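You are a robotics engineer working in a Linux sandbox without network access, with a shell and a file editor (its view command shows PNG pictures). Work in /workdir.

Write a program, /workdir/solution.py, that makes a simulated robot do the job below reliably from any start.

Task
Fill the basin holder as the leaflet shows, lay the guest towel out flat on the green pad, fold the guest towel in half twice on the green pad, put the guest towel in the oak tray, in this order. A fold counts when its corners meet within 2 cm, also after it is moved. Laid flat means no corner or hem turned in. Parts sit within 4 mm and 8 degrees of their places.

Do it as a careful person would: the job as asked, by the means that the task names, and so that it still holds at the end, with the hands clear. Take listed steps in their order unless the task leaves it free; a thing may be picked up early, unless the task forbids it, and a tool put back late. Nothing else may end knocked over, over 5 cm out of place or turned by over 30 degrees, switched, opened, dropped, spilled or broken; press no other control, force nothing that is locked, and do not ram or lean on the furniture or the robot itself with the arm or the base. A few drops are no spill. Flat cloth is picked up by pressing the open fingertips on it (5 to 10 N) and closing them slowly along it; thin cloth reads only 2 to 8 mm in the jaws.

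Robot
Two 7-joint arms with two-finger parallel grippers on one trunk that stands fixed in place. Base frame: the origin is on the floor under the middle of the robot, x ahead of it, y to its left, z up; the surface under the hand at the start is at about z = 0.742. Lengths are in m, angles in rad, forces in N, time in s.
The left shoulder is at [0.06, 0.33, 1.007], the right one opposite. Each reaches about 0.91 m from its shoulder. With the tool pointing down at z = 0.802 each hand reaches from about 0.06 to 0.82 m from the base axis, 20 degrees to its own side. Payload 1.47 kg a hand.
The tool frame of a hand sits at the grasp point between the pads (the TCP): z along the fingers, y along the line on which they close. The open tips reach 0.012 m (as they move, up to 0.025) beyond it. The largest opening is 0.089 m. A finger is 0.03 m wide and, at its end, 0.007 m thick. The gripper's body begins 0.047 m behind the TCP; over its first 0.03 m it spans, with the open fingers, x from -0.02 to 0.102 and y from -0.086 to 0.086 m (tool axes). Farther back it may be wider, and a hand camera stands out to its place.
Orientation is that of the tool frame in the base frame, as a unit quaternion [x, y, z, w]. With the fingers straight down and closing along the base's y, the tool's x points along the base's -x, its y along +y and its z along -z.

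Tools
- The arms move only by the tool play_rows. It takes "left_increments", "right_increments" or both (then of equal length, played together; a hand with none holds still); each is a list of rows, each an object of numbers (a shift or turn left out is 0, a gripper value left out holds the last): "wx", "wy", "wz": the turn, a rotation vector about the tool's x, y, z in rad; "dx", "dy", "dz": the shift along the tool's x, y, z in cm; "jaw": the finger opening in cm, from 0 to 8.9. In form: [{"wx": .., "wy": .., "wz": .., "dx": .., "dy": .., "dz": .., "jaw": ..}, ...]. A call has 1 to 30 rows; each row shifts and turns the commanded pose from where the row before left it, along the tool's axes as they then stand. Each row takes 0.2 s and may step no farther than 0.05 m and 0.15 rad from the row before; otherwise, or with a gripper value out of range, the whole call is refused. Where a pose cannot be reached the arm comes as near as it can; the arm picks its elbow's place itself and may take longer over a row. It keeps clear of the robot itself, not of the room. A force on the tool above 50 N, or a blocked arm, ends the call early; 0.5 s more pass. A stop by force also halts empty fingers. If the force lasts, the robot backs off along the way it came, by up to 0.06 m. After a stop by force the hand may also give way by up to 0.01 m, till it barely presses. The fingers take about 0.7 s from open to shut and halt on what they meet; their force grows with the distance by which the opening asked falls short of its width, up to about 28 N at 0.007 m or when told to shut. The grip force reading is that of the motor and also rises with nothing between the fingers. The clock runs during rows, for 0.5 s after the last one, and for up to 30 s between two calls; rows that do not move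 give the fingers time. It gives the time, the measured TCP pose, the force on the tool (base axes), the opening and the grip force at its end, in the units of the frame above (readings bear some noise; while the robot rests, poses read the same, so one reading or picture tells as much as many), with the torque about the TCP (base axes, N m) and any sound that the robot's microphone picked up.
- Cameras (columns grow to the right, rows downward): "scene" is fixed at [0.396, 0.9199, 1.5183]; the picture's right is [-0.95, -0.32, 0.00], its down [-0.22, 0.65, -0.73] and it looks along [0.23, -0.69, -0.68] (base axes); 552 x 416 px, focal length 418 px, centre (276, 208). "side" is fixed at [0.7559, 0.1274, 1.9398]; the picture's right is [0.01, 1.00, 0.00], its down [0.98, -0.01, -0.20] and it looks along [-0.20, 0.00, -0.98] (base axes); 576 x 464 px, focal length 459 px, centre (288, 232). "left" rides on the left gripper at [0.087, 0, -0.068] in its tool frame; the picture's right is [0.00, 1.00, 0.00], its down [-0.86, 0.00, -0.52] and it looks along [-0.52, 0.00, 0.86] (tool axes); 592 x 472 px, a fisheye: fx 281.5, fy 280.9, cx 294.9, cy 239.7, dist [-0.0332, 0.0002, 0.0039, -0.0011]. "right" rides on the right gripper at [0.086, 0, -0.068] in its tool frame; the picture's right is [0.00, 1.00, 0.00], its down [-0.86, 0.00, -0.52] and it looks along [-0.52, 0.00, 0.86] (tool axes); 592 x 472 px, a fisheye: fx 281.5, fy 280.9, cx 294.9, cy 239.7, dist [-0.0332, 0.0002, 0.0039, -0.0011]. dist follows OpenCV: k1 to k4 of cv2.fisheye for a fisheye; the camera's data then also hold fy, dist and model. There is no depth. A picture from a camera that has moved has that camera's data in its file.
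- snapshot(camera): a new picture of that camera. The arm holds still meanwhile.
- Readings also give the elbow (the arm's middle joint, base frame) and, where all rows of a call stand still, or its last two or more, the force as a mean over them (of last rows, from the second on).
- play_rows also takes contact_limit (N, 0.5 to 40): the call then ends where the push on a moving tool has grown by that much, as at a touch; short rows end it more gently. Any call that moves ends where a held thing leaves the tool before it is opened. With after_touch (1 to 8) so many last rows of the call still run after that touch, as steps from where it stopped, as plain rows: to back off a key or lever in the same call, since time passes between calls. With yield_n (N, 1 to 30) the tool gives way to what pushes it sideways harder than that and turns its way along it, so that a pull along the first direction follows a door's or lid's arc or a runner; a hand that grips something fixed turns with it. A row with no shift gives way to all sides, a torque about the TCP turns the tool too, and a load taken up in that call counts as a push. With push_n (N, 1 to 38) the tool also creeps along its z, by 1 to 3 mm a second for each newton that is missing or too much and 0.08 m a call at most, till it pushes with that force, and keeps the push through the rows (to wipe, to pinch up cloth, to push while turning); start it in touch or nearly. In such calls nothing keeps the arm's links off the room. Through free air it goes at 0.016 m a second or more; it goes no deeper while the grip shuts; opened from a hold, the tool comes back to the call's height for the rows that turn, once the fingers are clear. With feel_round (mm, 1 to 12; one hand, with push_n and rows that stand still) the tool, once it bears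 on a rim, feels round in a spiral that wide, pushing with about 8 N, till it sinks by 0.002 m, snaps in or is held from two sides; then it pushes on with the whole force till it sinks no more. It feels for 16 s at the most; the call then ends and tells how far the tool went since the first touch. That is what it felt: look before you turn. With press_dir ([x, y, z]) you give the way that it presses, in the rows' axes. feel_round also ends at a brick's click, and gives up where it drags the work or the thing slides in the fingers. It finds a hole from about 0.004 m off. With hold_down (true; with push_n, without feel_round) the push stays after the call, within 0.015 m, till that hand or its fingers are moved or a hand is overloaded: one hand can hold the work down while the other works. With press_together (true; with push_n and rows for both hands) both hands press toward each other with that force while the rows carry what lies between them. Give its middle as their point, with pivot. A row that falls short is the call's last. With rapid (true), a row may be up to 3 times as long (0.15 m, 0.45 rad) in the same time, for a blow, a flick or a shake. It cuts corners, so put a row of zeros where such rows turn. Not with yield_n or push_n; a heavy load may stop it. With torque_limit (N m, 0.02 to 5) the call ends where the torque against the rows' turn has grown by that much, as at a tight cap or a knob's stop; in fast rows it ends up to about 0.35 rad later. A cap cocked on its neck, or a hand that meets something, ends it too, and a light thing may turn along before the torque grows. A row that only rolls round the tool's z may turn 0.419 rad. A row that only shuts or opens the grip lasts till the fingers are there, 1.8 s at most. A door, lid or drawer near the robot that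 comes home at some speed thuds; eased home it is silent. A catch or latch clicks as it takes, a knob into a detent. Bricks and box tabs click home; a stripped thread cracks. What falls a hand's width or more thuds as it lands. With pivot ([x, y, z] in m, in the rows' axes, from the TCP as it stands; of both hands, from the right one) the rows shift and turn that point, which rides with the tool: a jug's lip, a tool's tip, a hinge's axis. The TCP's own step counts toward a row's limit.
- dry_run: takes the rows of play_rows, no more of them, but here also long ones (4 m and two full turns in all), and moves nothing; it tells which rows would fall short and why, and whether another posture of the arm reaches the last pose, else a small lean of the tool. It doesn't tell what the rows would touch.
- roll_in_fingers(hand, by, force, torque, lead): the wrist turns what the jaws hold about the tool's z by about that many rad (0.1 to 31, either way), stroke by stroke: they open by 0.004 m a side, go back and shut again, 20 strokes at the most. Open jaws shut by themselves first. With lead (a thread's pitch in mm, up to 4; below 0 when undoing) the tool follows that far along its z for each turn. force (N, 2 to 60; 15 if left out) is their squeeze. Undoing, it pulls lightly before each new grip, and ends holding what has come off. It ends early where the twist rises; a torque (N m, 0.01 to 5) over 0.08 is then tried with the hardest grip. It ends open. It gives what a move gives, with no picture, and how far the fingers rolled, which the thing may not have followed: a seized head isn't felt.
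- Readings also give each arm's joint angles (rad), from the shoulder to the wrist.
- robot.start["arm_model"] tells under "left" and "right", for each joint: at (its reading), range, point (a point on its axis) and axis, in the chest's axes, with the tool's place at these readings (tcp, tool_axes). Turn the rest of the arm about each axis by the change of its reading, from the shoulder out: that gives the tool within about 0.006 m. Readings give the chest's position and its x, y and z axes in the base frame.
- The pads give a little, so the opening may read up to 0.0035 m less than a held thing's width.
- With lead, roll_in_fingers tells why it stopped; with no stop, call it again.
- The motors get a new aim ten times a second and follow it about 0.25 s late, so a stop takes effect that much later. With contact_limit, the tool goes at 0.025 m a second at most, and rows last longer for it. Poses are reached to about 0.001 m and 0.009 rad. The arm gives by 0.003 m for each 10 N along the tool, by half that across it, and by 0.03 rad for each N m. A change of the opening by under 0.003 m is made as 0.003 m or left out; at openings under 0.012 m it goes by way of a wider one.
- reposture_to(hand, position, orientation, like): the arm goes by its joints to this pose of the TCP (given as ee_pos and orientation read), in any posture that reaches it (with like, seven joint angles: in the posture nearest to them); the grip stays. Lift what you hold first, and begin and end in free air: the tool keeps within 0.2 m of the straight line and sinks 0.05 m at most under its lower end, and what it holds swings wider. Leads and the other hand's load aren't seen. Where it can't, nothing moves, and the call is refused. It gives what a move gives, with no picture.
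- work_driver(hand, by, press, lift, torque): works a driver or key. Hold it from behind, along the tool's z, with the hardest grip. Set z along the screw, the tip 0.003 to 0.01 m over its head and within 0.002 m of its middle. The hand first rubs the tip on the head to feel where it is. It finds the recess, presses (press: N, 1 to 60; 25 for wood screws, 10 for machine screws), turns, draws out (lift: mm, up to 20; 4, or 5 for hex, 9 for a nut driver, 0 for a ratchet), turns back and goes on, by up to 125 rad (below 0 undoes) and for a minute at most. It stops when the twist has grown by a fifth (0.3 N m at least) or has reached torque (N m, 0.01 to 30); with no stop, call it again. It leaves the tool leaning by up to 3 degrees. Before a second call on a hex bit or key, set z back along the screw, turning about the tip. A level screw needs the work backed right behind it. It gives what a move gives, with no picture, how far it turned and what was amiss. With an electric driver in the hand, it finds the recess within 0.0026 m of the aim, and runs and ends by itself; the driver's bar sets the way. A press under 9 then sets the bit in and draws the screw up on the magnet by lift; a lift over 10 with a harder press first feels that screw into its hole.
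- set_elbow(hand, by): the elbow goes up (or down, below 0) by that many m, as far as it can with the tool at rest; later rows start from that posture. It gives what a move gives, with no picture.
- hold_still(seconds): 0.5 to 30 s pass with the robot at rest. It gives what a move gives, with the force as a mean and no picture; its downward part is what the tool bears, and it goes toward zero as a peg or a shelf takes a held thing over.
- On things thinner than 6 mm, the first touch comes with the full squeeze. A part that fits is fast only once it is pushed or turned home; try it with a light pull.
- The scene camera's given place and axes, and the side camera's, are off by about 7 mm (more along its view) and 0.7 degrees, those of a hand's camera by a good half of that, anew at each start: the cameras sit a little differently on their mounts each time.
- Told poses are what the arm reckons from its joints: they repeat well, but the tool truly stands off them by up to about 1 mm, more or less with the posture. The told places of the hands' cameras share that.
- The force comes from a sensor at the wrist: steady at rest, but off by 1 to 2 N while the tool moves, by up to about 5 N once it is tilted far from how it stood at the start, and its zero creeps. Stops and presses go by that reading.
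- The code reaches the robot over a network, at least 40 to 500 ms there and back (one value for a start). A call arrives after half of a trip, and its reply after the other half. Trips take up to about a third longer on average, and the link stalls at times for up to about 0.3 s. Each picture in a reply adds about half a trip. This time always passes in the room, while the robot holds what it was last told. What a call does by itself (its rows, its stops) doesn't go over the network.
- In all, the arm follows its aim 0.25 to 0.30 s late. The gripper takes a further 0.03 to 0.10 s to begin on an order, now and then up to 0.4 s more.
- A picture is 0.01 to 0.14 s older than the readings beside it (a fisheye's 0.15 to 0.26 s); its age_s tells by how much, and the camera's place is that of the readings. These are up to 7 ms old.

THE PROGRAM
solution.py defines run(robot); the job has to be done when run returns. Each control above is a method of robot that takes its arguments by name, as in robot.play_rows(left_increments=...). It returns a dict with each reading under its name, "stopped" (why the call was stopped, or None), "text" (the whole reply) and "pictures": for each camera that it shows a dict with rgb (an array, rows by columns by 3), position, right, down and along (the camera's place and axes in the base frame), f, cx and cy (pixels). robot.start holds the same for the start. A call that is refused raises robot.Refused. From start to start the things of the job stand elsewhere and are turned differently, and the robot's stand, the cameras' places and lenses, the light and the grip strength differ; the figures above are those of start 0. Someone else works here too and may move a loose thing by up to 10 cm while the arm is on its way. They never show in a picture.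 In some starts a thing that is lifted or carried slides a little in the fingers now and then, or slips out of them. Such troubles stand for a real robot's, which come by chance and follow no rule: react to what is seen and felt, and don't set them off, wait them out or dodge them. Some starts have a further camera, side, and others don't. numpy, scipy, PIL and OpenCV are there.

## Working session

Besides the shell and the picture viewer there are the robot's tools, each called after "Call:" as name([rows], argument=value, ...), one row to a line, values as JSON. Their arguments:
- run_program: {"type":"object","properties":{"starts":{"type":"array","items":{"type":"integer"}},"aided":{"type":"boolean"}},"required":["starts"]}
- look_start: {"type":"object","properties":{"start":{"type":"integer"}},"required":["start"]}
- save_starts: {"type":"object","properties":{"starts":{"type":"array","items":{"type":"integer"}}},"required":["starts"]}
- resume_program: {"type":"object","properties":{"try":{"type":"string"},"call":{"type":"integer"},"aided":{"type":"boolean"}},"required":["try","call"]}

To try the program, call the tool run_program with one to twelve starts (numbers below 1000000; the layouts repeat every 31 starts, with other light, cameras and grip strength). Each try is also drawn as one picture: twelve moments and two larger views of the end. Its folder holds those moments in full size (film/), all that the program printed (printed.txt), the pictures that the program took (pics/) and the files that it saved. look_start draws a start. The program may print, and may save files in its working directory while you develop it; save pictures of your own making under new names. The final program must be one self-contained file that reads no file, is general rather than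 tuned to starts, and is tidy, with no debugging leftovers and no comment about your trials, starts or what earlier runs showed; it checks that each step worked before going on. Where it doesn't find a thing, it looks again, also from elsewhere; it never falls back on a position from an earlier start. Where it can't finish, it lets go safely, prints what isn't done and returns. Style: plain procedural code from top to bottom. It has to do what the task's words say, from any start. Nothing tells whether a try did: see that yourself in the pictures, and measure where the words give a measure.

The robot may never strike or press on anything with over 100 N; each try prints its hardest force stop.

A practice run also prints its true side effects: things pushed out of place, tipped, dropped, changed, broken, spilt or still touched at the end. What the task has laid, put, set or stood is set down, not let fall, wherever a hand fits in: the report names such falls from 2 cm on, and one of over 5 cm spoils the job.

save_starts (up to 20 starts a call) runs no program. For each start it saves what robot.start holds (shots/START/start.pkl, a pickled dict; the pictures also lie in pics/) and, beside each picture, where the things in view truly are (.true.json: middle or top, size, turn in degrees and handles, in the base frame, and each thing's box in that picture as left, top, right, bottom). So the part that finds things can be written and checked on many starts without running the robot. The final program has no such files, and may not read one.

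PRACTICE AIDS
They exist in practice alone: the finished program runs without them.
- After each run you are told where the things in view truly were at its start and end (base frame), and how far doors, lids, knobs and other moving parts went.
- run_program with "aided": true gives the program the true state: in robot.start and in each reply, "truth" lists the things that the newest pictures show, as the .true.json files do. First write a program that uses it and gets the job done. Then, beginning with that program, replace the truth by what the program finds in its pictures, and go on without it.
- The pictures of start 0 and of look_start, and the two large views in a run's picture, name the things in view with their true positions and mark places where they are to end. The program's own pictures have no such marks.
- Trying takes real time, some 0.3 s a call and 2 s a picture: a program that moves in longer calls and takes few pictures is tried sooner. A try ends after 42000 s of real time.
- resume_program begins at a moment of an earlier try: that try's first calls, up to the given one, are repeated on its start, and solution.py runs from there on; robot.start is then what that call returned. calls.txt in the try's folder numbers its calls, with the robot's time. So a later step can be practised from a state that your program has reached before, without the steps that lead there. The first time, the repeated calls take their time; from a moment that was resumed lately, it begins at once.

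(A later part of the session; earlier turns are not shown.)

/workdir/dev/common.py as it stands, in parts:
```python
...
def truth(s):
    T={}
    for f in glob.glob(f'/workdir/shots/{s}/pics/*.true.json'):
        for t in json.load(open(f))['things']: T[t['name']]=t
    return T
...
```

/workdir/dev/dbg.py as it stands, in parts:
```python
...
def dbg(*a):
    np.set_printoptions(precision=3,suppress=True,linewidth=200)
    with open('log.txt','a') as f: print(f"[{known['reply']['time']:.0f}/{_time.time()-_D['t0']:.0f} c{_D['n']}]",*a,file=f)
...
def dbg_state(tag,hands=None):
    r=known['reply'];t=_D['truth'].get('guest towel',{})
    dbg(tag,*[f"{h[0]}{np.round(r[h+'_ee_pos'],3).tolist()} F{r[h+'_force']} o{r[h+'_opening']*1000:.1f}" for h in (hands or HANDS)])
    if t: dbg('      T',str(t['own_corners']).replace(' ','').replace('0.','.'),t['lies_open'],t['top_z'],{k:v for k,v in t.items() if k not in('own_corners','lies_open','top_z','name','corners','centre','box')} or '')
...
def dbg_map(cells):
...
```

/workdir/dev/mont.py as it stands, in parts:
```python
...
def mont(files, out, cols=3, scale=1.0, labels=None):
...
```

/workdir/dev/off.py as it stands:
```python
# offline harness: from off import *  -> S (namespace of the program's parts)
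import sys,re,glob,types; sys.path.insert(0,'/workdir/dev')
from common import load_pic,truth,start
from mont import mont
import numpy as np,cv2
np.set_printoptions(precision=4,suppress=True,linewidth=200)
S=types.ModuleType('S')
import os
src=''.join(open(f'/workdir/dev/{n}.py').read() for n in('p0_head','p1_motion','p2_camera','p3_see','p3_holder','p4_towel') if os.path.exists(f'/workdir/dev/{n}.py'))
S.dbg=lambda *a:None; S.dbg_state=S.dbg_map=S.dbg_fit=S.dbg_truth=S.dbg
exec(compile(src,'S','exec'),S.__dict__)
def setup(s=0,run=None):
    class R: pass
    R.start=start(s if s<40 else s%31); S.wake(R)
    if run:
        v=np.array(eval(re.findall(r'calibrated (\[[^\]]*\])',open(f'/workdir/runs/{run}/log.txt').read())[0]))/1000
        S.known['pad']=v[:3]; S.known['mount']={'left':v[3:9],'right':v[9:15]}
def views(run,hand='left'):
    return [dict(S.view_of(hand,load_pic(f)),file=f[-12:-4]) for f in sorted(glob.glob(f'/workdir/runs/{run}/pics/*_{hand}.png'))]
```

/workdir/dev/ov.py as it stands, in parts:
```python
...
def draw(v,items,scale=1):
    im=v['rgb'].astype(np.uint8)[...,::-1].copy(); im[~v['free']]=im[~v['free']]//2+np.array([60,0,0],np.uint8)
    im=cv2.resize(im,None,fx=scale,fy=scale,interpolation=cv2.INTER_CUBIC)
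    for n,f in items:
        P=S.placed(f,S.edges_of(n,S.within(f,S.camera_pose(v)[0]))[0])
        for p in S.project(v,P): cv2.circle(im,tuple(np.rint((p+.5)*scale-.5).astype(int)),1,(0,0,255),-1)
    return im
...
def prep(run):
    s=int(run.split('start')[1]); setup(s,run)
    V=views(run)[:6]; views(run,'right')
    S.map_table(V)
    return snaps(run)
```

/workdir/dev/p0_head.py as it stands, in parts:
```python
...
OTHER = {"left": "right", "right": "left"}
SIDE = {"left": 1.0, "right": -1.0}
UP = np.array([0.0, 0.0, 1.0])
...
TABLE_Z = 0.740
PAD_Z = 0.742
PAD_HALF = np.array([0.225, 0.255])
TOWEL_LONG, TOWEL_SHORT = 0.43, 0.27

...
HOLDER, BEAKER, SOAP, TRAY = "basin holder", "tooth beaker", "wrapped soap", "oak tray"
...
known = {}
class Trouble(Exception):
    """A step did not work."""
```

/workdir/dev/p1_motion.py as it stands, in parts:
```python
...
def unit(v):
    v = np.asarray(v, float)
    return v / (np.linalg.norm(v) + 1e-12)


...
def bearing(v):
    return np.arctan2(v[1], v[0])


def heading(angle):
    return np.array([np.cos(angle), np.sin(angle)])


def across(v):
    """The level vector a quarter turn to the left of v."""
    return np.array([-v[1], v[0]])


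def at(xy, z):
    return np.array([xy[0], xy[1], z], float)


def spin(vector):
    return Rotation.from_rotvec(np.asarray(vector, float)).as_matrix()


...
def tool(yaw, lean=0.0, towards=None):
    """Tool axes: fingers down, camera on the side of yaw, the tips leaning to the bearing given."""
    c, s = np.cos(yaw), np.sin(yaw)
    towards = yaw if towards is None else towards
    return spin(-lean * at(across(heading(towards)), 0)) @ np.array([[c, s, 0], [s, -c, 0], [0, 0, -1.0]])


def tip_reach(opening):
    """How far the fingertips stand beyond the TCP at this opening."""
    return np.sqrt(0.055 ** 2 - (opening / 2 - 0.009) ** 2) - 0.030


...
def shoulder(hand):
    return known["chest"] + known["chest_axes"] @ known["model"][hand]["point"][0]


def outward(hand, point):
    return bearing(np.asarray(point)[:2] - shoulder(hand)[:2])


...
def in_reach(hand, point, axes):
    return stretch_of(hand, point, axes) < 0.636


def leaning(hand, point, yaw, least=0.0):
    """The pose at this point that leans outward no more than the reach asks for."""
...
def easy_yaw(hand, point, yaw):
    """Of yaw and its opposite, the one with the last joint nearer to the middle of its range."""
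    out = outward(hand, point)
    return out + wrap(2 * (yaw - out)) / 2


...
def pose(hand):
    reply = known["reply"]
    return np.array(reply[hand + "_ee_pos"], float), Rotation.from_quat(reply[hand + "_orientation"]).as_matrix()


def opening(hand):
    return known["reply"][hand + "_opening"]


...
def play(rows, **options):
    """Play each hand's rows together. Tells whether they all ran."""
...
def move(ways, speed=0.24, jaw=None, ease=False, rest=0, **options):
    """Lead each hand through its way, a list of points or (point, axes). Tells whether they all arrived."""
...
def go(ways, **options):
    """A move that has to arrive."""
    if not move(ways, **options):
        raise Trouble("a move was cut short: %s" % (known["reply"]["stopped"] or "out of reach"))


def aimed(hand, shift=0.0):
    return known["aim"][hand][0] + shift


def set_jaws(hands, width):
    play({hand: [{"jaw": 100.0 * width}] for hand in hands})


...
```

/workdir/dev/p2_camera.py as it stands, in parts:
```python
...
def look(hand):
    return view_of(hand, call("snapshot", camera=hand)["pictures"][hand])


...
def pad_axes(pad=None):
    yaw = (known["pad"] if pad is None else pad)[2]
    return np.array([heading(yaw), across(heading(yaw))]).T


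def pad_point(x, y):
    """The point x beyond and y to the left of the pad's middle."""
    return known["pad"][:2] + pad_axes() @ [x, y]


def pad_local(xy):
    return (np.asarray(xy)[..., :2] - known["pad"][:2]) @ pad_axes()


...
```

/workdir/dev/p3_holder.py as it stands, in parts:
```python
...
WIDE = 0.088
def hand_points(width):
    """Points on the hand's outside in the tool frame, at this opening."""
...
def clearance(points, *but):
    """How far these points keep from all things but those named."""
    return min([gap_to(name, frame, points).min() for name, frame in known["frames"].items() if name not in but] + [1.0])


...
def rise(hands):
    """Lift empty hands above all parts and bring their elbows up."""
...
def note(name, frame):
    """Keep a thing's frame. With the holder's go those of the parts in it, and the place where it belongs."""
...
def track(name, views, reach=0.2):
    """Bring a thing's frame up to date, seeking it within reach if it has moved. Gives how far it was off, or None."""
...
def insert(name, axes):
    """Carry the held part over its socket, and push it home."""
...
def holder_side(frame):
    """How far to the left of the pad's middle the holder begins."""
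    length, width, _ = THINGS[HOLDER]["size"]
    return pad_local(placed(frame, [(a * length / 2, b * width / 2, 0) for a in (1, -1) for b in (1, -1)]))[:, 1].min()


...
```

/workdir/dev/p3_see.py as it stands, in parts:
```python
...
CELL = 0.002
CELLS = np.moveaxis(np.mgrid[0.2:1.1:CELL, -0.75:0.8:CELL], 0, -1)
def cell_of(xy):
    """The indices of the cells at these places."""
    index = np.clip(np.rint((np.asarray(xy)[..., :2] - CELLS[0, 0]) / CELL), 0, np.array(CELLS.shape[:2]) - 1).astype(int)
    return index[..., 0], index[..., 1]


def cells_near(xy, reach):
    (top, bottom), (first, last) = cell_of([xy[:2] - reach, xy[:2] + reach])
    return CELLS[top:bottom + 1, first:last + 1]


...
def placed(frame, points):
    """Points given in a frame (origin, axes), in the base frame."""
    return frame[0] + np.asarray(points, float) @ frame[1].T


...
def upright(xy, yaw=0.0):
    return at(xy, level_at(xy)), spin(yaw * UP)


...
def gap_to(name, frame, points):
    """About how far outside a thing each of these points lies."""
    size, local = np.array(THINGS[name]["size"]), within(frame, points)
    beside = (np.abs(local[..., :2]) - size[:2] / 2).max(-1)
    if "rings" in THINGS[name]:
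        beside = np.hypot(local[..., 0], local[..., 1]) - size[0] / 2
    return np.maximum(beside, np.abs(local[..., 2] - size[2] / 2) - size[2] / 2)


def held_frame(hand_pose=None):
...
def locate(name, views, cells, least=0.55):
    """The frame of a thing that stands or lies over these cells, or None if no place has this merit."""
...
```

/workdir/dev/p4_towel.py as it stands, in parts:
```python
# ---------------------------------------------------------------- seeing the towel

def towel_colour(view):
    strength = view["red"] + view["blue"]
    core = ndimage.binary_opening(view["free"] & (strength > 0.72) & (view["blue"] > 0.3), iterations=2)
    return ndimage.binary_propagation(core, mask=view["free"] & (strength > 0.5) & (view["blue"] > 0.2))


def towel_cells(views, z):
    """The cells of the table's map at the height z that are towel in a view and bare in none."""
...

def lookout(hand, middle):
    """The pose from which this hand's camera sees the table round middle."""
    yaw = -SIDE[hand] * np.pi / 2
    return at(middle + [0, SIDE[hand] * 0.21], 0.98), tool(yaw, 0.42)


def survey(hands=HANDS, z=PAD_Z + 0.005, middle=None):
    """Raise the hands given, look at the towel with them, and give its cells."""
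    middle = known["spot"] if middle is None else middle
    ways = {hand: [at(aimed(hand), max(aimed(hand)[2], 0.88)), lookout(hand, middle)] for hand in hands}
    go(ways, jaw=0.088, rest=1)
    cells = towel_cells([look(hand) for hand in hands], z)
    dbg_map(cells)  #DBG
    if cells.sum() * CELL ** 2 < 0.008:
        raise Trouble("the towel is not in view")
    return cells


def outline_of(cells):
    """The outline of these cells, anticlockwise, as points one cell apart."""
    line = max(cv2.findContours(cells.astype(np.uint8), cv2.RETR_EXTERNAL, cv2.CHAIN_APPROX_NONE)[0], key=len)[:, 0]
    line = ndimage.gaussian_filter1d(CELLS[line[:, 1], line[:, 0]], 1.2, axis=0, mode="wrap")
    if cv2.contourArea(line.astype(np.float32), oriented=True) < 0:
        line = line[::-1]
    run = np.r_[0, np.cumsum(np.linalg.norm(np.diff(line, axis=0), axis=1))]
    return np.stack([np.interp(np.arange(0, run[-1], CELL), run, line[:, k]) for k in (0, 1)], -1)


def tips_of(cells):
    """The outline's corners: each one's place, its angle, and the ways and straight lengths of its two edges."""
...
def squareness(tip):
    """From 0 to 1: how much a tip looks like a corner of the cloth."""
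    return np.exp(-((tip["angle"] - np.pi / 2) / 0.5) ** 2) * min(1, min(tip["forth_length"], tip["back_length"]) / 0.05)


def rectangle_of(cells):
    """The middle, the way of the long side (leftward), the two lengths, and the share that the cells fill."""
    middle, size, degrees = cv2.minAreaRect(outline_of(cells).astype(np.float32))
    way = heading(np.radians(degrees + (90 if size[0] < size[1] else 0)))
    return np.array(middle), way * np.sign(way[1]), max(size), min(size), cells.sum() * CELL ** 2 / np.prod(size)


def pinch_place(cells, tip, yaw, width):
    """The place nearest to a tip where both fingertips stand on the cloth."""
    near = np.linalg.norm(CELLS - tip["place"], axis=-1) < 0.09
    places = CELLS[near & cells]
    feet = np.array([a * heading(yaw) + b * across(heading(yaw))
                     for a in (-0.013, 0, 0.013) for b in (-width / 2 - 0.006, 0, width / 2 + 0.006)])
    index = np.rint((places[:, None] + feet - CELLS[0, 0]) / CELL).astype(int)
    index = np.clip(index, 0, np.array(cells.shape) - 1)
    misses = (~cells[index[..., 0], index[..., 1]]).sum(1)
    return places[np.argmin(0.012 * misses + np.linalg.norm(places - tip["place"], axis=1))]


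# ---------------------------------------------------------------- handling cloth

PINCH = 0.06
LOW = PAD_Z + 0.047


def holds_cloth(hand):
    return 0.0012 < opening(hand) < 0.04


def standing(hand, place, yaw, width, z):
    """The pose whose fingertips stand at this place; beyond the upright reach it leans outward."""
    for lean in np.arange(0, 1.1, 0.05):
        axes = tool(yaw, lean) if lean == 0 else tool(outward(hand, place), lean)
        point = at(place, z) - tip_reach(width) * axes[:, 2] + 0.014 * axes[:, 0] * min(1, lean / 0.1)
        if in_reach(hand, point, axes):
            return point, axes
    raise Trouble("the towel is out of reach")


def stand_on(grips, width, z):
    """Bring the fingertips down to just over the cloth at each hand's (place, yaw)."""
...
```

View /workdir/v/a.png

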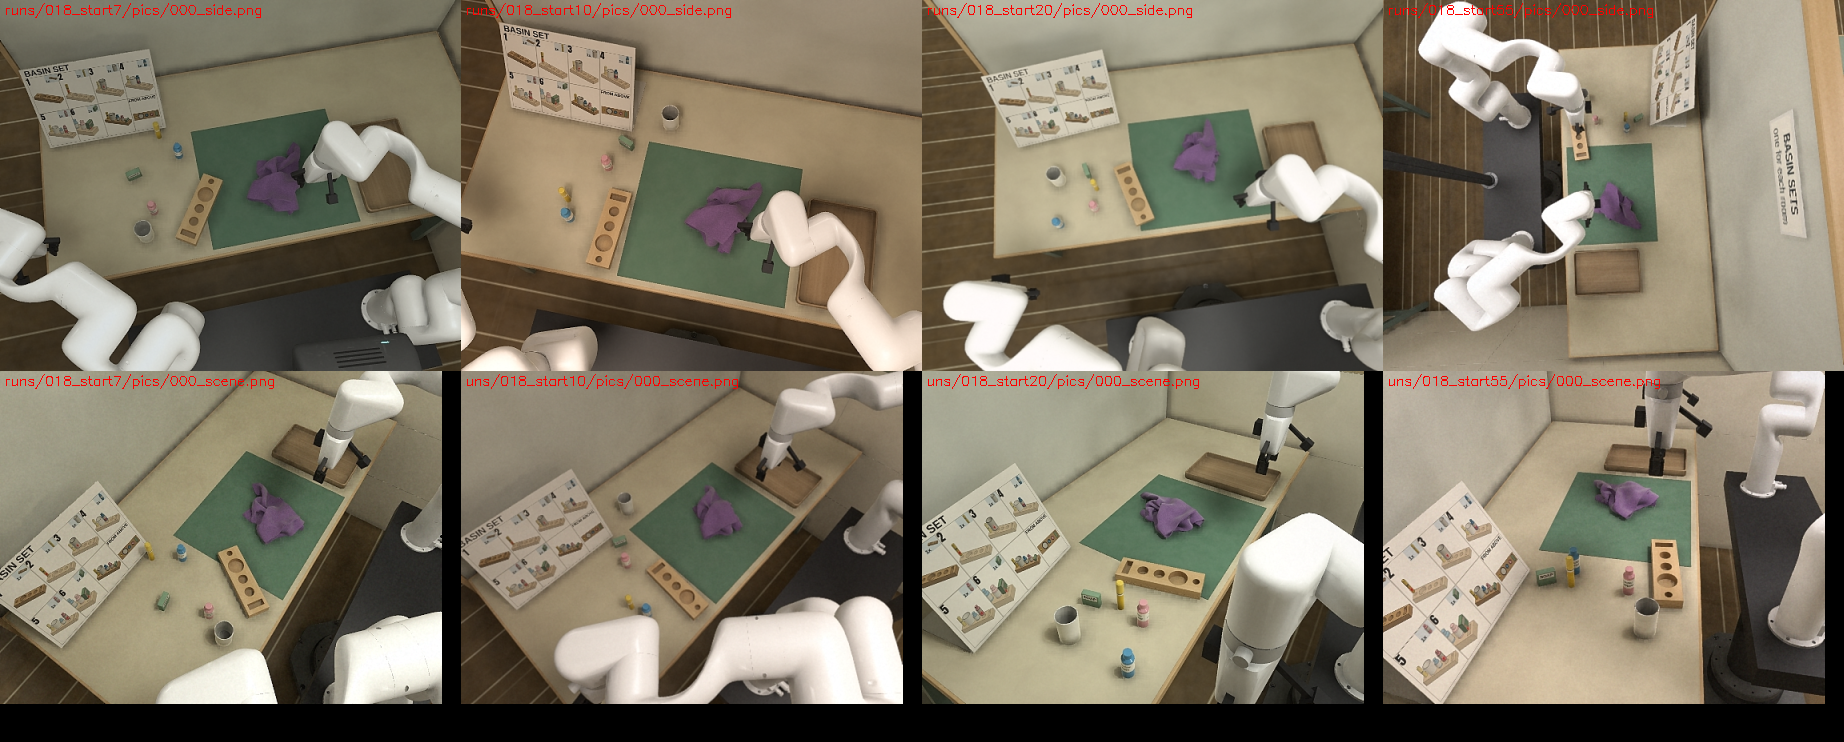

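```bash
cd /workdir && cp dev/p4_towel.py dev/old_p4_towel.txt && sed -i 's/^TOWEL_LONG, TOWEL_SHORT = 0.43, 0.27$/TOWEL_LONG, TOWEL_SHORT, LAYER = 0.437, 0.277, 0.006/' dev/p0_head.py && python3 - <<'E'
old=open('dev/old_p4_towel.txt').read()
def part(a,b): return old[old.index(a):old.index(b)]
s='''# ---------------------------------------------------------------- seeing the towel

'''+part('def towel_colour','def lookout')+'''def lookout(hand, middle):
    """The pose from which this hand's camera sees the table round middle."""
    return at(middle + [0, SIDE[hand] * 0.21], 0.98), tool(-SIDE[hand] * np.pi / 2, 0.42)


def survey(hands=HANDS, middle=None, layers=1):
    """Raise the hands given, look at the towel with them, and give its cells."""
    middle = known["spot"] if middle is None else middle
    rise(hands)
    go({hand: [lookout(hand, middle)] for hand in hands}, jaw=WIDE, rest=2)
    cells = towel_cells([look(hand) for hand in hands], PAD_Z + (layers - 0.3) * LAYER)
    dbg_map(cells)  #DBG
    if cells.sum() * CELL ** 2 < 0.008:
        raise Trouble("the towel is not in view")
    return cells


'''+part('def outline_of','def rectangle_of')+'''def rectangle_of(cells):
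    """The middle of the cells' bounding rectangle, the way of its long side (leftward) and its two lengths."""
    middle, size, degrees = cv2.minAreaRect(outline_of(cells).astype(np.float32))
    way = heading(np.radians(degrees + (90 if size[0] < size[1] else 0)))
    return np.array(middle), way * np.sign(way[1]), max(size) + CELL, min(size) + CELL


def corners_of(cells, along):
    """The outline's four corners, by hand and by sense: 1 for the far ones, -1 for the near ones."""
    line = np.r_[outline_of(cells), np.reshape([tip["place"] for tip in tips_of(cells)], (-1, 2))]
    return {(hand, sense): line[np.argmax(line @ (SIDE[hand] * along - sense * across(along)))]
            for hand in HANDS for sense in (1, -1)}


def breadths(cells, way):
    """How broad the cells are across this way, strip by strip, leaving out both ends."""
    run = CELLS[cells] @ way
    inner = np.arange(run.min() + 0.04, run.max() - 0.04, 0.01)
    return np.array([np.maximum(0, 1 - np.abs(run - middle) / 0.012).sum() for middle in inner]) * CELL ** 2 / 0.012


def lies_flat(cells):
    """Whether the towel has its full length and width everywhere, which no turned corner or hem leaves it."""
    _, along, long, short = rectangle_of(cells)
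    if long < TOWEL_LONG - 0.02 or short < TOWEL_SHORT - 0.02:
        return False
    corners = corners_of(cells, along)
    lengths = [np.linalg.norm(corners["left", sense] - corners["right", sense]) for sense in (1, -1)]
    widths = [np.linalg.norm(corners[hand, 1] - corners[hand, -1]) for hand in HANDS]
    dbg("flat?", np.array(lengths), np.array(widths), np.array([breadths(cells, across(along)).min(), breadths(cells, along).min()]), np.array([long, short]))  #DBG
    return (min(*lengths, *breadths(cells, across(along))) > TOWEL_LONG - 0.012
            and min(*widths, *breadths(cells, along)) > TOWEL_SHORT - 0.011)


def on_pad(cells):
    return (np.abs(pad_local(CELLS[cells])) < PAD_HALF + 0.004).all()


# ---------------------------------------------------------------- handling cloth

PINCH = 0.06  # the opening from which cloth is pinched from above
INSET = 0.021  # how far from a corner its hem is pinched
SPRING = 0.043  # how far beyond the fingers a pinched hem comes down
TIPS = 0.024  # how far the shut fingertips stand beyond the TCP


def holds_cloth(hand):
    return 0.0012 < opening(hand) < 0.04


def standing(hand, place, axes, width):
    """The pose with the fingertips at this place. Beyond the upright reach the hand leans, along its pads' faces."""
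    sense = np.sign(axes[:2, 0] @ heading(outward(hand, place)))
    for lean in sense * np.arange(0, 1.1, 0.05):
        leant = axes @ spin([0, lean, 0])
        point = place - tip_reach(width) * leant[:, 2] + 0.014 * leant[:, 0] * np.clip(lean / 0.1, -1, 1)
        if in_reach(hand, point, leant):
            return point, leant
    raise Trouble("the towel is out of reach")


def pinch(poses, width, sweeps):
    """Press the open fingertips down from these poses and shut them slowly, each hand shifting by its sweep meanwhile."""
    widths = np.arange(width, 0.001, -0.0036)[1:]
    for _ in range(2):
        go({hand: [(at(point, max(point[2] + 0.02, min(aimed(hand)[2], 0.88))), axes)] for hand, (point, axes) in poses.items()},
           jaw=width, rest=1)
        go({hand: [point + 0.012 * UP, point] for hand, (point, _) in poses.items()}, speed=0.15)
        rows = {}
        for hand, (_, axes) in poses.items():
            dx, dy, _ = (100 * axes.T @ at(sweeps[hand], 0) / len(widths)).tolist()
            rows[hand] = [dict(dx=dx + 0.06 * (-1) ** k, dy=dy, jaw=100 * float(now) * (now > 0.012)) for k, now in enumerate(widths)]
        play({hand: [{"dz": 0.0}] * 3 + part + [{"dz": 0.0}] * 2 for hand, part in rows.items()}, push_n=7.0)
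        known["aim"].update({hand: pose(hand) for hand in poses})
        dbg_state("shut", list(poses))  #DBG
        move({hand: [aimed(hand, 0.02 * UP)] for hand in poses}, speed=0.1)
        poses = {hand: poses[hand] for hand in poses if not holds_cloth(hand)}
        if not poses:
            return
        dbg("MISSED", list(poses))  #DBG
    raise Trouble("a pinch caught no cloth")


def pinch_place(cells, point, yaw):
    """The place nearest to a point where both fingertips stand on the cloth."""
    places = CELLS[cells & (np.linalg.norm(CELLS - point, axis=-1) < 0.09)]
    feet = np.array([a * heading(yaw) + b * across(heading(yaw))
                     for a in (-0.013, 0, 0.013) for b in (-PINCH / 2 - 0.006, 0, PINCH / 2 + 0.006)])
    misses = (~cells[cell_of(places[:, None] + feet)]).sum(1)
    return places[np.argmin(0.012 * misses + np.linalg.norm(places - point, axis=1))]


def tip_pose(hand, cells, tip):
    """The pose for pinching a tip from above, and how far from the tip that is; None if there is no such pose."""
    best = easy_yaw(hand, tip["place"], bearing(across(tip["inward"])))
    if not in_reach(hand, at(tip["place"] + 0.045 * tip["inward"], PAD_Z + 0.04), tool(best)):
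        best = outward(hand, tip["place"])
    for yaw in (best, outward(hand, tip["place"])):
        place = pinch_place(cells, tip["place"], yaw)
        if np.linalg.norm(place - shoulder(hand)[:2]) < 0.87:
            point, axes = standing(hand, at(place, PAD_Z + 0.02), tool(yaw), PINCH)
            if clearance(placed((point - 0.02 * UP, axes), hand_points(PINCH))) > 0.004:
                return (point, axes), np.linalg.norm(place - tip["place"])
    return None


def pinch_tip(hand, cells, tips):
    """Pinch the first of these tips that the hand can get at. Gives how far from the tip the hold is."""
    for tip in tips:
        plan = tip_pose(hand, cells, tip)
        if plan:
            dbg("tip", tip["place"], round(tip["angle"], 2), plan[0][0], round(plan[1], 3))  #DBG
            pinch({hand: plan[0]}, PINCH, {hand: np.zeros(2)})
            return plan[1]
    raise Trouble("no tip of the towel can be pinched")


def hem_pose(hand, point, inward, yaw, width, layers):
    """The pose with one fingertip on the pad just outside a hem, and the other on the cloth."""
    thickness = layers * (LAYER - 0.0005)
    tilt = np.arcsin(thickness / width)
    place = at(point + inward * (width / 2 * np.cos(tilt) - 0.003), PAD_Z + thickness / 2 + 0.008)
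    return standing(hand, place, tool(yaw, tilt, bearing(inward)), width)


def pinch_hems(grips, width=0.045, layers=1):
    """Pinch the hem at each hand's (point, way inward, yaw): the outer finger sweeps it against the inner one."""
    pinch({hand: hem_pose(hand, *grip, width, layers) for hand, grip in grips.items()}, width,
          {hand: grip[1] * width / 2 for hand, grip in grips.items()})


def corner_grip(hand, corner, edge, sense):
    """The grip on the hem that runs from this corner along edge; sense is 1 for a far hem and -1 for a near one."""
    return corner + INSET * edge, -SIDE[hand] * sense * across(edge), bearing(edge)


def carry(ways, **options):
    """A move with the towel in these hands."""
    go(ways, **options)
    if not all(holds_cloth(hand) for hand in ways):
        raise Trouble("the towel slipped out of the fingers")


def both_ends(middle, span):
    return {hand: middle + SIDE[hand] * known["along"] * span / 2 for hand in HANDS}


def draw_taut(most):
    """Draw the hands apart till the cloth between them pulls, up to the span given. Gives the span."""
    along = at(known["along"], 0)
    more = most - (aimed("left") - aimed("right")) @ along
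    move({hand: [aimed(hand, SIDE[hand] * along * more / 2)] for hand in HANDS}, speed=0.025, contact_limit=2.5)
    dbg_state("taut")  #DBG
    if not all(holds_cloth(hand) for hand in HANDS):
        raise Trouble("the towel slipped out of the fingers")
    return (aimed("left") - aimed("right")) @ along


def hang_and_lay(middle, full, yaws, way, z):
    """Hang the towel taut between the hands, which hold it about full apart, and lay it down behind them.

    They move along way and end on both sides of middle, at the height z. Gives how far apart they are."""
    hang = TOWEL_SHORT - SPRING + 0.006
    starts = both_ends(middle - way * (hang + 0.07), full - 0.035)
    carry({hand: [aimed(hand, 0.03 * UP), leaning(hand, at(starts[hand], PAD_Z + TIPS + hang + 0.03), yaws[hand])]
           for hand in HANDS}, speed=0.2, rest=2)
    span = draw_taut(full + 0.015)
    carry({hand: [leaning(hand, at(end - 0.03 * way, z + 0.03), yaws[hand]), leaning(hand, at(end, z), yaws[hand])]
           for hand, end in both_ends(middle, span - 0.003).items()}, speed=0.14)
    dbg_state("laid %.3f of %.3f" % (span, full))  #DBG
    return span


def sweep_off(hands, way):
    """Let go of pinched hems, and brush them out along way."""
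    set_jaws(hands, 0.022)
    go({hand: [aimed(hand, at(0.02 * way, 0))] for hand in hands}, jaw=0.06, speed=0.05)
    move({hand: [aimed(hand, at(0.045 * way, 0)), aimed(hand, at(0.055 * way, 0.04))] for hand in hands}, speed=0.08)


def let_go():
    """Put down on the pad whatever cloth the hands hold, and open them."""
    known["aim"] = {hand: pose(hand) for hand in HANDS}
    high = [hand for hand in HANDS if holds_cloth(hand) and aimed(hand)[2] > 0.83]
    ends = both_ends(known["spot"] - 0.1 * known["far"], 0.28)
    ways = {hand: [leaning(hand, at(ends[hand], 0.815), bearing(known["aim"][hand][1][:, 0]))] for hand in high}
    if len(high) == 1:
        clear = OTHER[high[0]]
        set_jaws([clear], 0.05)
        rise([clear])
        ways[clear] = [parked(clear)]
    if high:
        move(ways, speed=0.15)
    set_jaws(HANDS, 0.05)


def parked(hand):
    """A pose that is out of the other hand's way."""
    return at(pad_point(0, 0) * [0, 1] + [0.45, SIDE[hand] * 0.42], 1.02), tool(-SIDE[hand] * np.pi / 2)


# ---------------------------------------------------------------- laying the towel flat

def inward_yaws():
    return {hand: bearing(-SIDE[hand] * known["along"]) for hand in HANDS}


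def lay_long_edge(insets, yaws, sense):
    """Lay the towel on its spot by the long edge in the hands, which goes to the far side if sense is 1."""
    way = sense * known["far"]
    middle = known["spot"] + way * (TOWEL_SHORT / 2 - SPRING) + known["along"] * (insets["right"] - insets["left"]) / 2
    hang_and_lay(middle, TOWEL_LONG - insets["left"] - insets["right"], yaws, way, PAD_Z + TIPS + LAYER + 0.01)
    sweep_off(HANDS, way)


def shake_out(cells, swapper):
    """Open a heap: hang it by a tip, then by its diagonal, then by a long edge, for which one hand takes a new hold."""
    spot, along, far = known["spot"], known["along"], known["far"]
    diagonal, middle = np.hypot(TOWEL_LONG, TOWEL_SHORT), CELLS[cells].mean(0)
    go({"left": [parked("left")]})
    insets = {"right": pinch_tip("right", cells, sorted(tips_of(cells), key=lambda tip: (
        0.25 * (tip["place"] - middle) @ along + 0.03 * tip["angle"] - np.linalg.norm(tip["place"] - middle) - 0.04 * squareness(tip))))}

    # Hung by any point, the towel's lowest point is a corner; it is drawn out as the tail of a strip.
    yaws = {hand: bearing(far) for hand in HANDS}
    line, top = spot - 0.03 * far, PAD_Z + diagonal - insets["right"] + 0.025
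    carry({"right": [aimed("right", 0.06 * UP), leaning("right", at(line + 0.08 * along, top - 0.1), yaws["right"]),
                     leaning("right", at(line + 0.1 * along, top), yaws["right"])]}, speed=0.2, rest=2)
    carry({"right": [leaning("right", at(line - 0.37 * along, 0.92), yaws["right"])]}, speed=0.17)
    cells = survey(["left"], line - 0.07 * along)
    tips = sorted(tips_of(cells), key=lambda tip: -tip["place"] @ along - 0.03 * squareness(tip))
    insets["left"] = pinch_tip("left", cells, tips[:1])

    # Laid down by its diagonal, the towel shows its other two corners.
    full = diagonal - insets["right"] - insets["left"] - 0.006
    middle = spot - 0.12 * far + (0.16 - full / 2) * along
    hang_and_lay(middle, full, yaws, -far, 0.81)
    end = aimed(swapper)[:2]
    set_jaws([swapper], 0.03)
    cells = survey([swapper], middle + 0.12 * far + 0.05 * SIDE[swapper] * along)
    tips = [tip for tip in tips_of(cells) if 0 < SIDE[swapper] * (end - tip["place"]) @ along < 0.24 and (tip["place"] - end) @ far > 0.1]
    if not tips:
        raise Trouble("the towel shows no side corner")
    tip = max(tips, key=lambda tip: tip["place"] @ far + 0.05 * squareness(tip))
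    dbg("side", tip["place"], round(tip["angle"], 2))  #DBG
    pinch_hems({swapper: corner_grip(swapper, tip["place"], tip["back" if swapper == "left" else "forth"], 1)})
    lay_long_edge({swapper: INSET, OTHER[swapper]: 0.8 * insets[OTHER[swapper]]}, {**yaws, swapper: inward_yaws()[swapper]}, -1)


def long_edge(cells):
    """The grips on the best long edge that has two clean corners, and 1 if it is the far one, else -1; or None."""
    best, best_score = None, 0.25
    tips = tips_of(cells)
    for first in tips:
        for second in tips:
            length, way = np.linalg.norm(second["place"] - first["place"]), unit(second["place"] - first["place"])
            outside = ((CELLS[cells] - first["place"]) @ across(way) < -0.06).mean()
            if not 0.33 < length < TOWEL_LONG + 0.02 or abs(way @ known["along"]) < 0.7 or outside > 0.02:
                continue
            sense = int(np.sign(way @ known["along"]))
            score = np.sqrt(squareness(first) * squareness(second)) * (length / TOWEL_LONG) ** 4
            score *= max(0, min(first["forth"] @ way, -second["back"] @ way)) * (1 if sense > 0 else 0.6)
            hands = HANDS[::-sense]
            grips = {hands[0]: corner_grip(hands[0], first["place"], first["forth"], sense),
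                     hands[1]: corner_grip(hands[1], second["place"], second["back"], sense)}
            if score > best_score:
                best, best_score = (grips, sense), score
    dbg("long edge", round(best_score, 2), best and (best[1], [g[0] for g in best[0].values()]))  #DBG
    return best


def lay_flat():
    """Bring the towel from any state to lying flat on the pad. Gives its cells."""
    heaps = 0
    for _ in range(10):
        try:
            cells = survey()
            if lies_flat(cells) and on_pad(cells):
                return cells
            edge = long_edge(cells)
            if edge is None:
                heaps += 1
                shake_out(cells, HANDS[heaps % 3 == 0])
            else:
                pinch_hems(edge[0])
                lay_long_edge({hand: INSET for hand in HANDS}, inward_yaws(), -edge[1])
        except Trouble as trouble:
            print("Trying again, as", trouble)
            dbg("TROUBLE", trouble)  #DBG
            let_go()
    raise Trouble("the towel does not come to lie flat")


# ---------------------------------------------------------------- folding

# The second fold takes the inner layer a shorter way than the outer one; the first fold makes up for half of that.
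LEAD = 0.009


def fold_over(holds, way, yaws, layers, apexes):
    """Bring pinched hems over these apexes to these holds, and let them down there."""
    z = PAD_Z + TIPS + 2 * layers * LAYER
    carry({hand: [leaning(hand, apexes[hand], yaws[hand]), leaning(hand, at(hold - 0.025 * way, z + 0.025), yaws[hand]),
                  leaning(hand, at(hold, z + 0.01), yaws[hand])] for hand, hold in holds.items()}, speed=0.12)
    dbg_state("over", list(holds))  #DBG
    sweep_off(list(holds), way)


def fold_lengthwise(cells):
    """Fold the flat towel's far edge onto its near edge."""
    corners = corners_of(cells, known["along"])
    pinch_hems({hand: corner_grip(hand, corners[hand, 1], unit(corners[OTHER[hand], 1] - corners[hand, 1]), 1) for hand in HANDS})
    along = unit(corners["left", -1] - corners["right", -1])
    holds = {hand: corners[hand, -1] + (LEAD - SIDE[hand] * INSET) * along - SPRING * across(along) for hand in HANDS}
    apexes = {hand: at((aimed(hand)[:2] + hold) / 2, PAD_Z + TIPS + 0.005 + np.linalg.norm(aimed(hand)[:2] - hold) / 2)
              for hand, hold in holds.items()}
    fold_over(holds, across(along), {hand: bearing(-SIDE[hand] * along) for hand in HANDS}, 1, apexes)


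def end_of(cells, hand, along):
    """At this hand's end of a folded towel: the corner where the hems meet, and the way from there along the end."""
    line = outline_of(cells)
    run, side = SIDE[hand] * line @ along, -line @ across(along)
    near = run > run.max() - 0.07
    low, high = side[near].min(), side[near].max()
    end = line[near & (side > low + 0.015) & (side < high - 0.025)]
    hem = line[near & (run < run.max() - 0.025) & (side < (low + high) / 2)]
    if len(end) < 10 or len(hem) < 5:
        raise Trouble("the towel's end is not seen")
    slope, offset = np.polyfit(-end @ across(along), end @ along, 1)
    low = np.median(-hem @ across(along))
    return (offset + slope * low) * along - low * across(along), unit(slope * along - across(along))


def fold_across(cells):
    """Fold the strip's right end onto its left end, after drawing that end clear of the holder."""
    along, from_corner = rectangle_of(cells)[1], 0.06
    corner, edge = end_of(cells, "right", along)
    pinch_hems({"right": (corner + from_corner * edge, across(edge), bearing(edge))}, 0.05, 2)
    height = TOWEL_LONG / 2 - 0.02
    top = aimed("right")[:2] - along * max(0, known["spot"][1] - 0.04)
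    carry({"right": [(at(top, PAD_Z + TIPS + height), tool(bearing(-across(along))))]}, speed=0.1)
    cells = survey(["left"], top + 0.25 * along, 2)
    corner, edge = end_of(cells, "left", along)
    dbg("tail", corner, edge)  #DBG
    along = unit(corner + from_corner * edge - top)
    hold = corner + from_corner * edge - (SPRING + 0.005 + LEAD / 2) * along
    go({"left": [parked("left")]})
    fold_over({"right": hold}, along, {"right": bearing(edge)}, 2, {"right": at(hold - 0.18 * along, PAD_Z + TIPS + height - 0.01)})


# ---------------------------------------------------------------- the tray

def find_tray():
    """Look for the tray to the right of the pad, from more and more places."""
    views = []
    for x, y, yaw in ((-0.04, -0.42, 1.57), (-0.1, -0.36, 0.0), (0.0, -0.5, 0.8), (-0.12, -0.28, -0.8)):
        rise(["right"])
        go({"right": [leaning("right", at(pad_point(x, y), 1.0), yaw, 0.2)]}, rest=2)
        views.append(look("right"))
        frame = locate(TRAY, views, cells_near(pad_point(0, -0.42), 0.36)) if len(views) > 1 else None
        if frame:
            return note(TRAY, frame)
    raise Trouble("the tray was not found")


def put_in_tray(cells):
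    """Take the folded towel by its open end, hang it over the tray and lay it in there."""
    _, along, long, short = rectangle_of(cells)
    corner, edge = end_of(cells, "left", along)
    from_corner, floor = 0.055, TABLE_Z + 0.006
    go({"left": [parked("left")]})
    pinch_hems({"right": (corner + from_corner * edge, -across(edge), bearing(edge))}, 0.055, 4)
    carry({"right": [(aimed("right", at(-0.08 * along, 0.1)), tool(bearing(edge))), aimed("right", at(-0.1 * along, 0.2))]}, speed=0.15)
    for _ in range(3):
        middle, axes = known["frames"][TRAY]
        way = axes[:2, 0] * np.sign(axes[0, 0])
        hold = middle[:2] + way * (long / 2 - 0.055) + across(way) * (short / 2 - from_corner)
        yaw = bearing(-across(way))
        carry({"right": [leaning("right", at(hold - 0.19 * way, floor + TIPS + 0.2), yaw)]}, speed=0.15, rest=3)
        if (track(TRAY, [look("right")]) or 0.0) < 0.015:
            break
    z = floor + TIPS + 4 * LAYER
    carry({"right": [leaning("right", at(hold - 0.03 * way, z + 0.035), yaw), leaning("right", at(hold, z + 0.008), yaw)]}, speed=0.12)
    dbg_state("laid", ["right"])  #DBG
    set_jaws(["right"], 0.03)
    go({"right": [aimed("right", at(0.026 * way, 0))]}, jaw=0.085, speed=0.05)
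    go({"right": [aimed("right", 0.06 * UP)]}, speed=0.1)


def choose_spot():
    """Where on the pad the towel is to lie: within reach, and clear of the holder."""
    known["along"], known["far"] = pad_axes()[:, 1], pad_axes()[:, 0]
    room = holder_side(known["frames"][HOLDER]) - 0.025 - TOWEL_LONG / 2 if HOLDER in known["frames"] else 0.0
    known["spot"] = pad_point(np.clip(0.55 - known["pad"][0], -0.07, 0.02), np.clip(room, -0.03, -0.005))


'''
open('dev/p4_towel.py','w').write(s)
p='dev/p3_see.py'; s=open(p).read()
s=s.replace('''        beside = np.hypot(local[..., 0], local[..., 1]) - size[0] / 2
    return''','''        beside = np.hypot(local[..., 0], local[..., 1]) - size[0] / 2
    if name == TRAY:  # only its rim is in the way
        beside = np.abs(beside + 0.003) - 0.003
    return''')
open(p,'w').write(s)
E
cat > /tmp/g.py <<'E'
import sys,time; sys.path.insert(0,'dev')
from ov import *
ims=[]
for s in (13,18,23,25,7,10,20,55):
    run=f'018_start{s}'; sn=prep(run); V=views(run,'right')[1:3]; T=truth(s%31)
    f=S.locate(S.TRAY,V,S.cells_near(S.pad_point(0,-.42),.36))
    print(s,f and np.round(1000*(f[0][:2]-S.pad_point(-.04,-.39))),f and round(S.bearing(f[1][:,0]),3),sorted([round(m,2) for g,m in S.known['last']])[::-1][:3])
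    if len(ims)<4: ims.append(draw(V[-1],[(S.TRAY,f or S.upright(S.pad_point(-.04,-.39)))]))
mont(ims,'v/a.png',4,0.8)
E
python3 /tmp/g.py
```

```text
13 [5. 2.] -3.138 [np.float64(0.61), np.float64(0.6), np.float64(0.57)]
18 [ 4. -0.] 3.138 [np.float64(0.72), np.float64(0.72), np.float64(0.58)]
23 [15. -0.] 3.141 [np.float64(0.64), np.float64(0.63), np.float64(0.61)]
25 [ 5. -0.] -0.0 [np.float64(0.8), np.float64(0.78), np.float64(0.61)]
7 [ 5. -0.] -3.138 [np.float64(0.82), np.float64(0.79), np.float64(0.58)]
10 [5. 0.] -3.14 [np.float64(0.72), np.float64(0.68), np.float64(0.67)]
20 [5. 3.] 3.141 [np.float64(0.65), np.float64(0.62), np.float64(0.61)]
55 [4. 0.] 3.137 [np.float64(0.82), np.float64(0.82), np.float64(0.65)]
```

View /workdir/v/a.png

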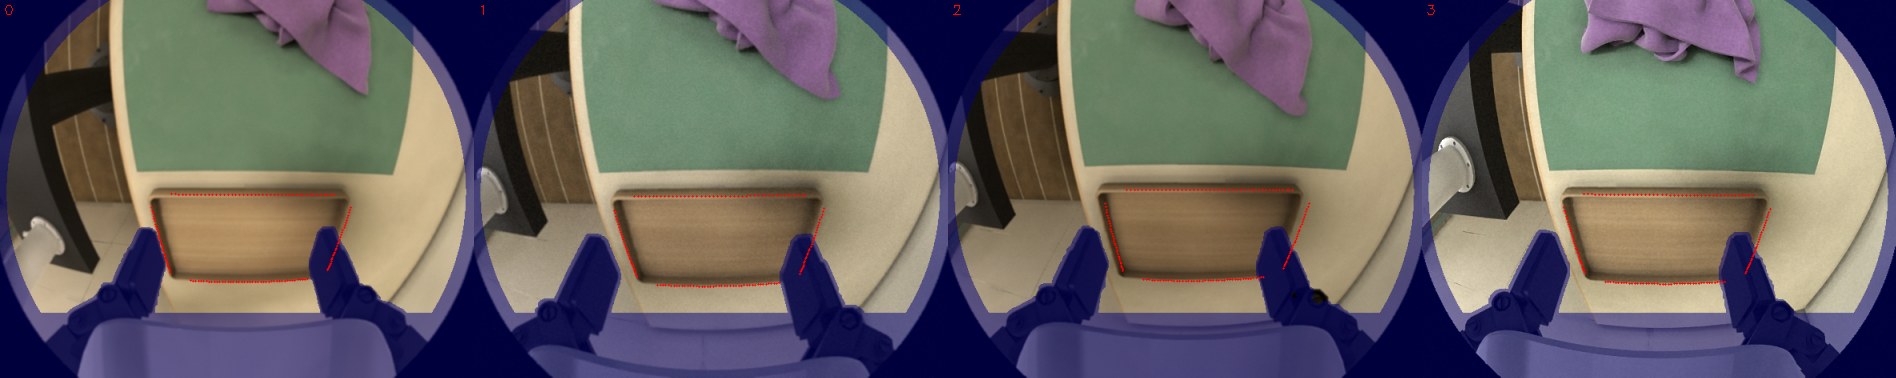

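```bash
cd /workdir; ls; ls dev; wc -l dev/p*.py; cat dev/p0_head.py; cat dev/build.sh
```

```text
__pycache__
dev
pics
runs
shots
solution.py
start0
v
build.sh
col.py
common.py
dbg.py
e1.py
e10.py
e2.py
e3.py
e4.py
e5.py
e6.py
e6lib.py
e7.py
e8.py
e9.py
leaf.py
lg.sh
lib0.py
map.py
maps.sh
mkres.py
mont.py
off.py
old_p3_holder.txt
old_p3_see.txt
old_p4_towel.txt
ov.py
p0_head.py
p1_motion.py
p2_camera.py
p3_holder.py
p3_see.py
p4_towel.py
rect.py
res.py
show.py
t_cal.py
t_cal2.py
t_plan.py
t_see.py
t_see2.py
tab.py
tow.py
   49 dev/p0_head.py
  229 dev/p1_motion.py
  179 dev/p2_camera.py
  437 dev/p3_holder.py
  291 dev/p3_see.py
  470 dev/p4_towel.py
 1655 total
"""Fill the basin holder, lay the guest towel flat, fold it twice and put it in the oak tray."""
import cv2
import numpy as np
from scipy import ndimage
from scipy.optimize import least_squares
from scipy.spatial.transform import Rotation

HANDS = ("left", "right")
OTHER = {"left": "right", "right": "left"}
SIDE = {"left": 1.0, "right": -1.0}
UP = np.array([0.0, 0.0, 1.0])

# Sizes of the things, in m.
TABLE_Z = 0.740
PAD_Z = 0.742
PAD_HALF = np.array([0.225, 0.255])
TOWEL_LONG, TOWEL_SHORT, LAYER = 0.437, 0.277, 0.006

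# The rigid things, in frames at the middle of their feet, with z up and x along the holder.
#   size: along x, y and z.  rings: radius and height of the foot, of the body's upper end and of the top.
#   tint: red and blue against the pad's green, and how far they may stray.  label: the heights of a pale band.
#   socket, bore: its place along the holder and that hole's size.  grip: where the pads hold it, over its foot.
HOLDER, BEAKER, SOAP, TRAY = "basin holder", "tooth beaker", "wrapped soap", "oak tray"
BOTTLE = dict(size=(0.03, 0.03, 0.083), rings=((0.015, 0.002), (0.015, 0.058), (0.01, 0.083)), label=(0.024, 0.05),
              bore=0.0317, grip=0.05)
WOOD = (0.44, -0.16, 0.13, 0.17)
THINGS = {
    "toothbrush tube": dict(size=(0.02, 0.02, 0.1), rings=((0.009, 0.002), (0.0096, 0.096), (0.0096, 0.097)),
                            tint=(0.38, -0.75, 0.16, 0.5), label=(0.06, 0.064), socket=-0.1028, bore=0.0198, grip=0.07),
    BEAKER: dict(size=(0.056, 0.056, 0.085), rings=((0.026, 0.002), (0.028, 0.085), (0.026, 0.085)),
                 tint=(0.265, 0.12, 0.06, 0.065), socket=-0.0518, bore=0.0538, grip=0.062),
    "mouthwash bottle": dict(BOTTLE, tint=(-0.2, 0.38, 0.25, 0.18), socket=0.0021),
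    "hand cream bottle": dict(BOTTLE, tint=(0.53, 0.2, 0.16, 0.12), socket=0.05),
    SOAP: dict(size=(0.018, 0.05, 0.045), tint=(0.09, -0.01, 0.065, 0.1), label=(0.023, 0.04), socket=0.0962,
               bore=(0.0196, 0.0515), grip=0.04),
    HOLDER: dict(size=(0.243, 0.072, 0.03), tint=WOOD),
    TRAY: dict(size=(0.33, 0.215, 0.028), tint=WOOD),
}
PARTS = list(THINGS)[:5]  # in the leaflet's order
SOCKET_FLOOR = 0.009

# What the program has learnt so far: the last readings, the commanded poses, the things' places.
known = {}


class Trouble(Exception):
    """A step did not work."""


#!/bin/bash
# usage: build.sh [final] files...
cd /workdir
if [ "$1" = final ]; then shift; cat dev/p0_head.py "$@" | grep -v '#DBG' > solution.py
else cat dev/p0_head.py dev/dbg.py "$@" > solution.py; fi
python3 -m py_compile solution.py && wc -l solution.py
```

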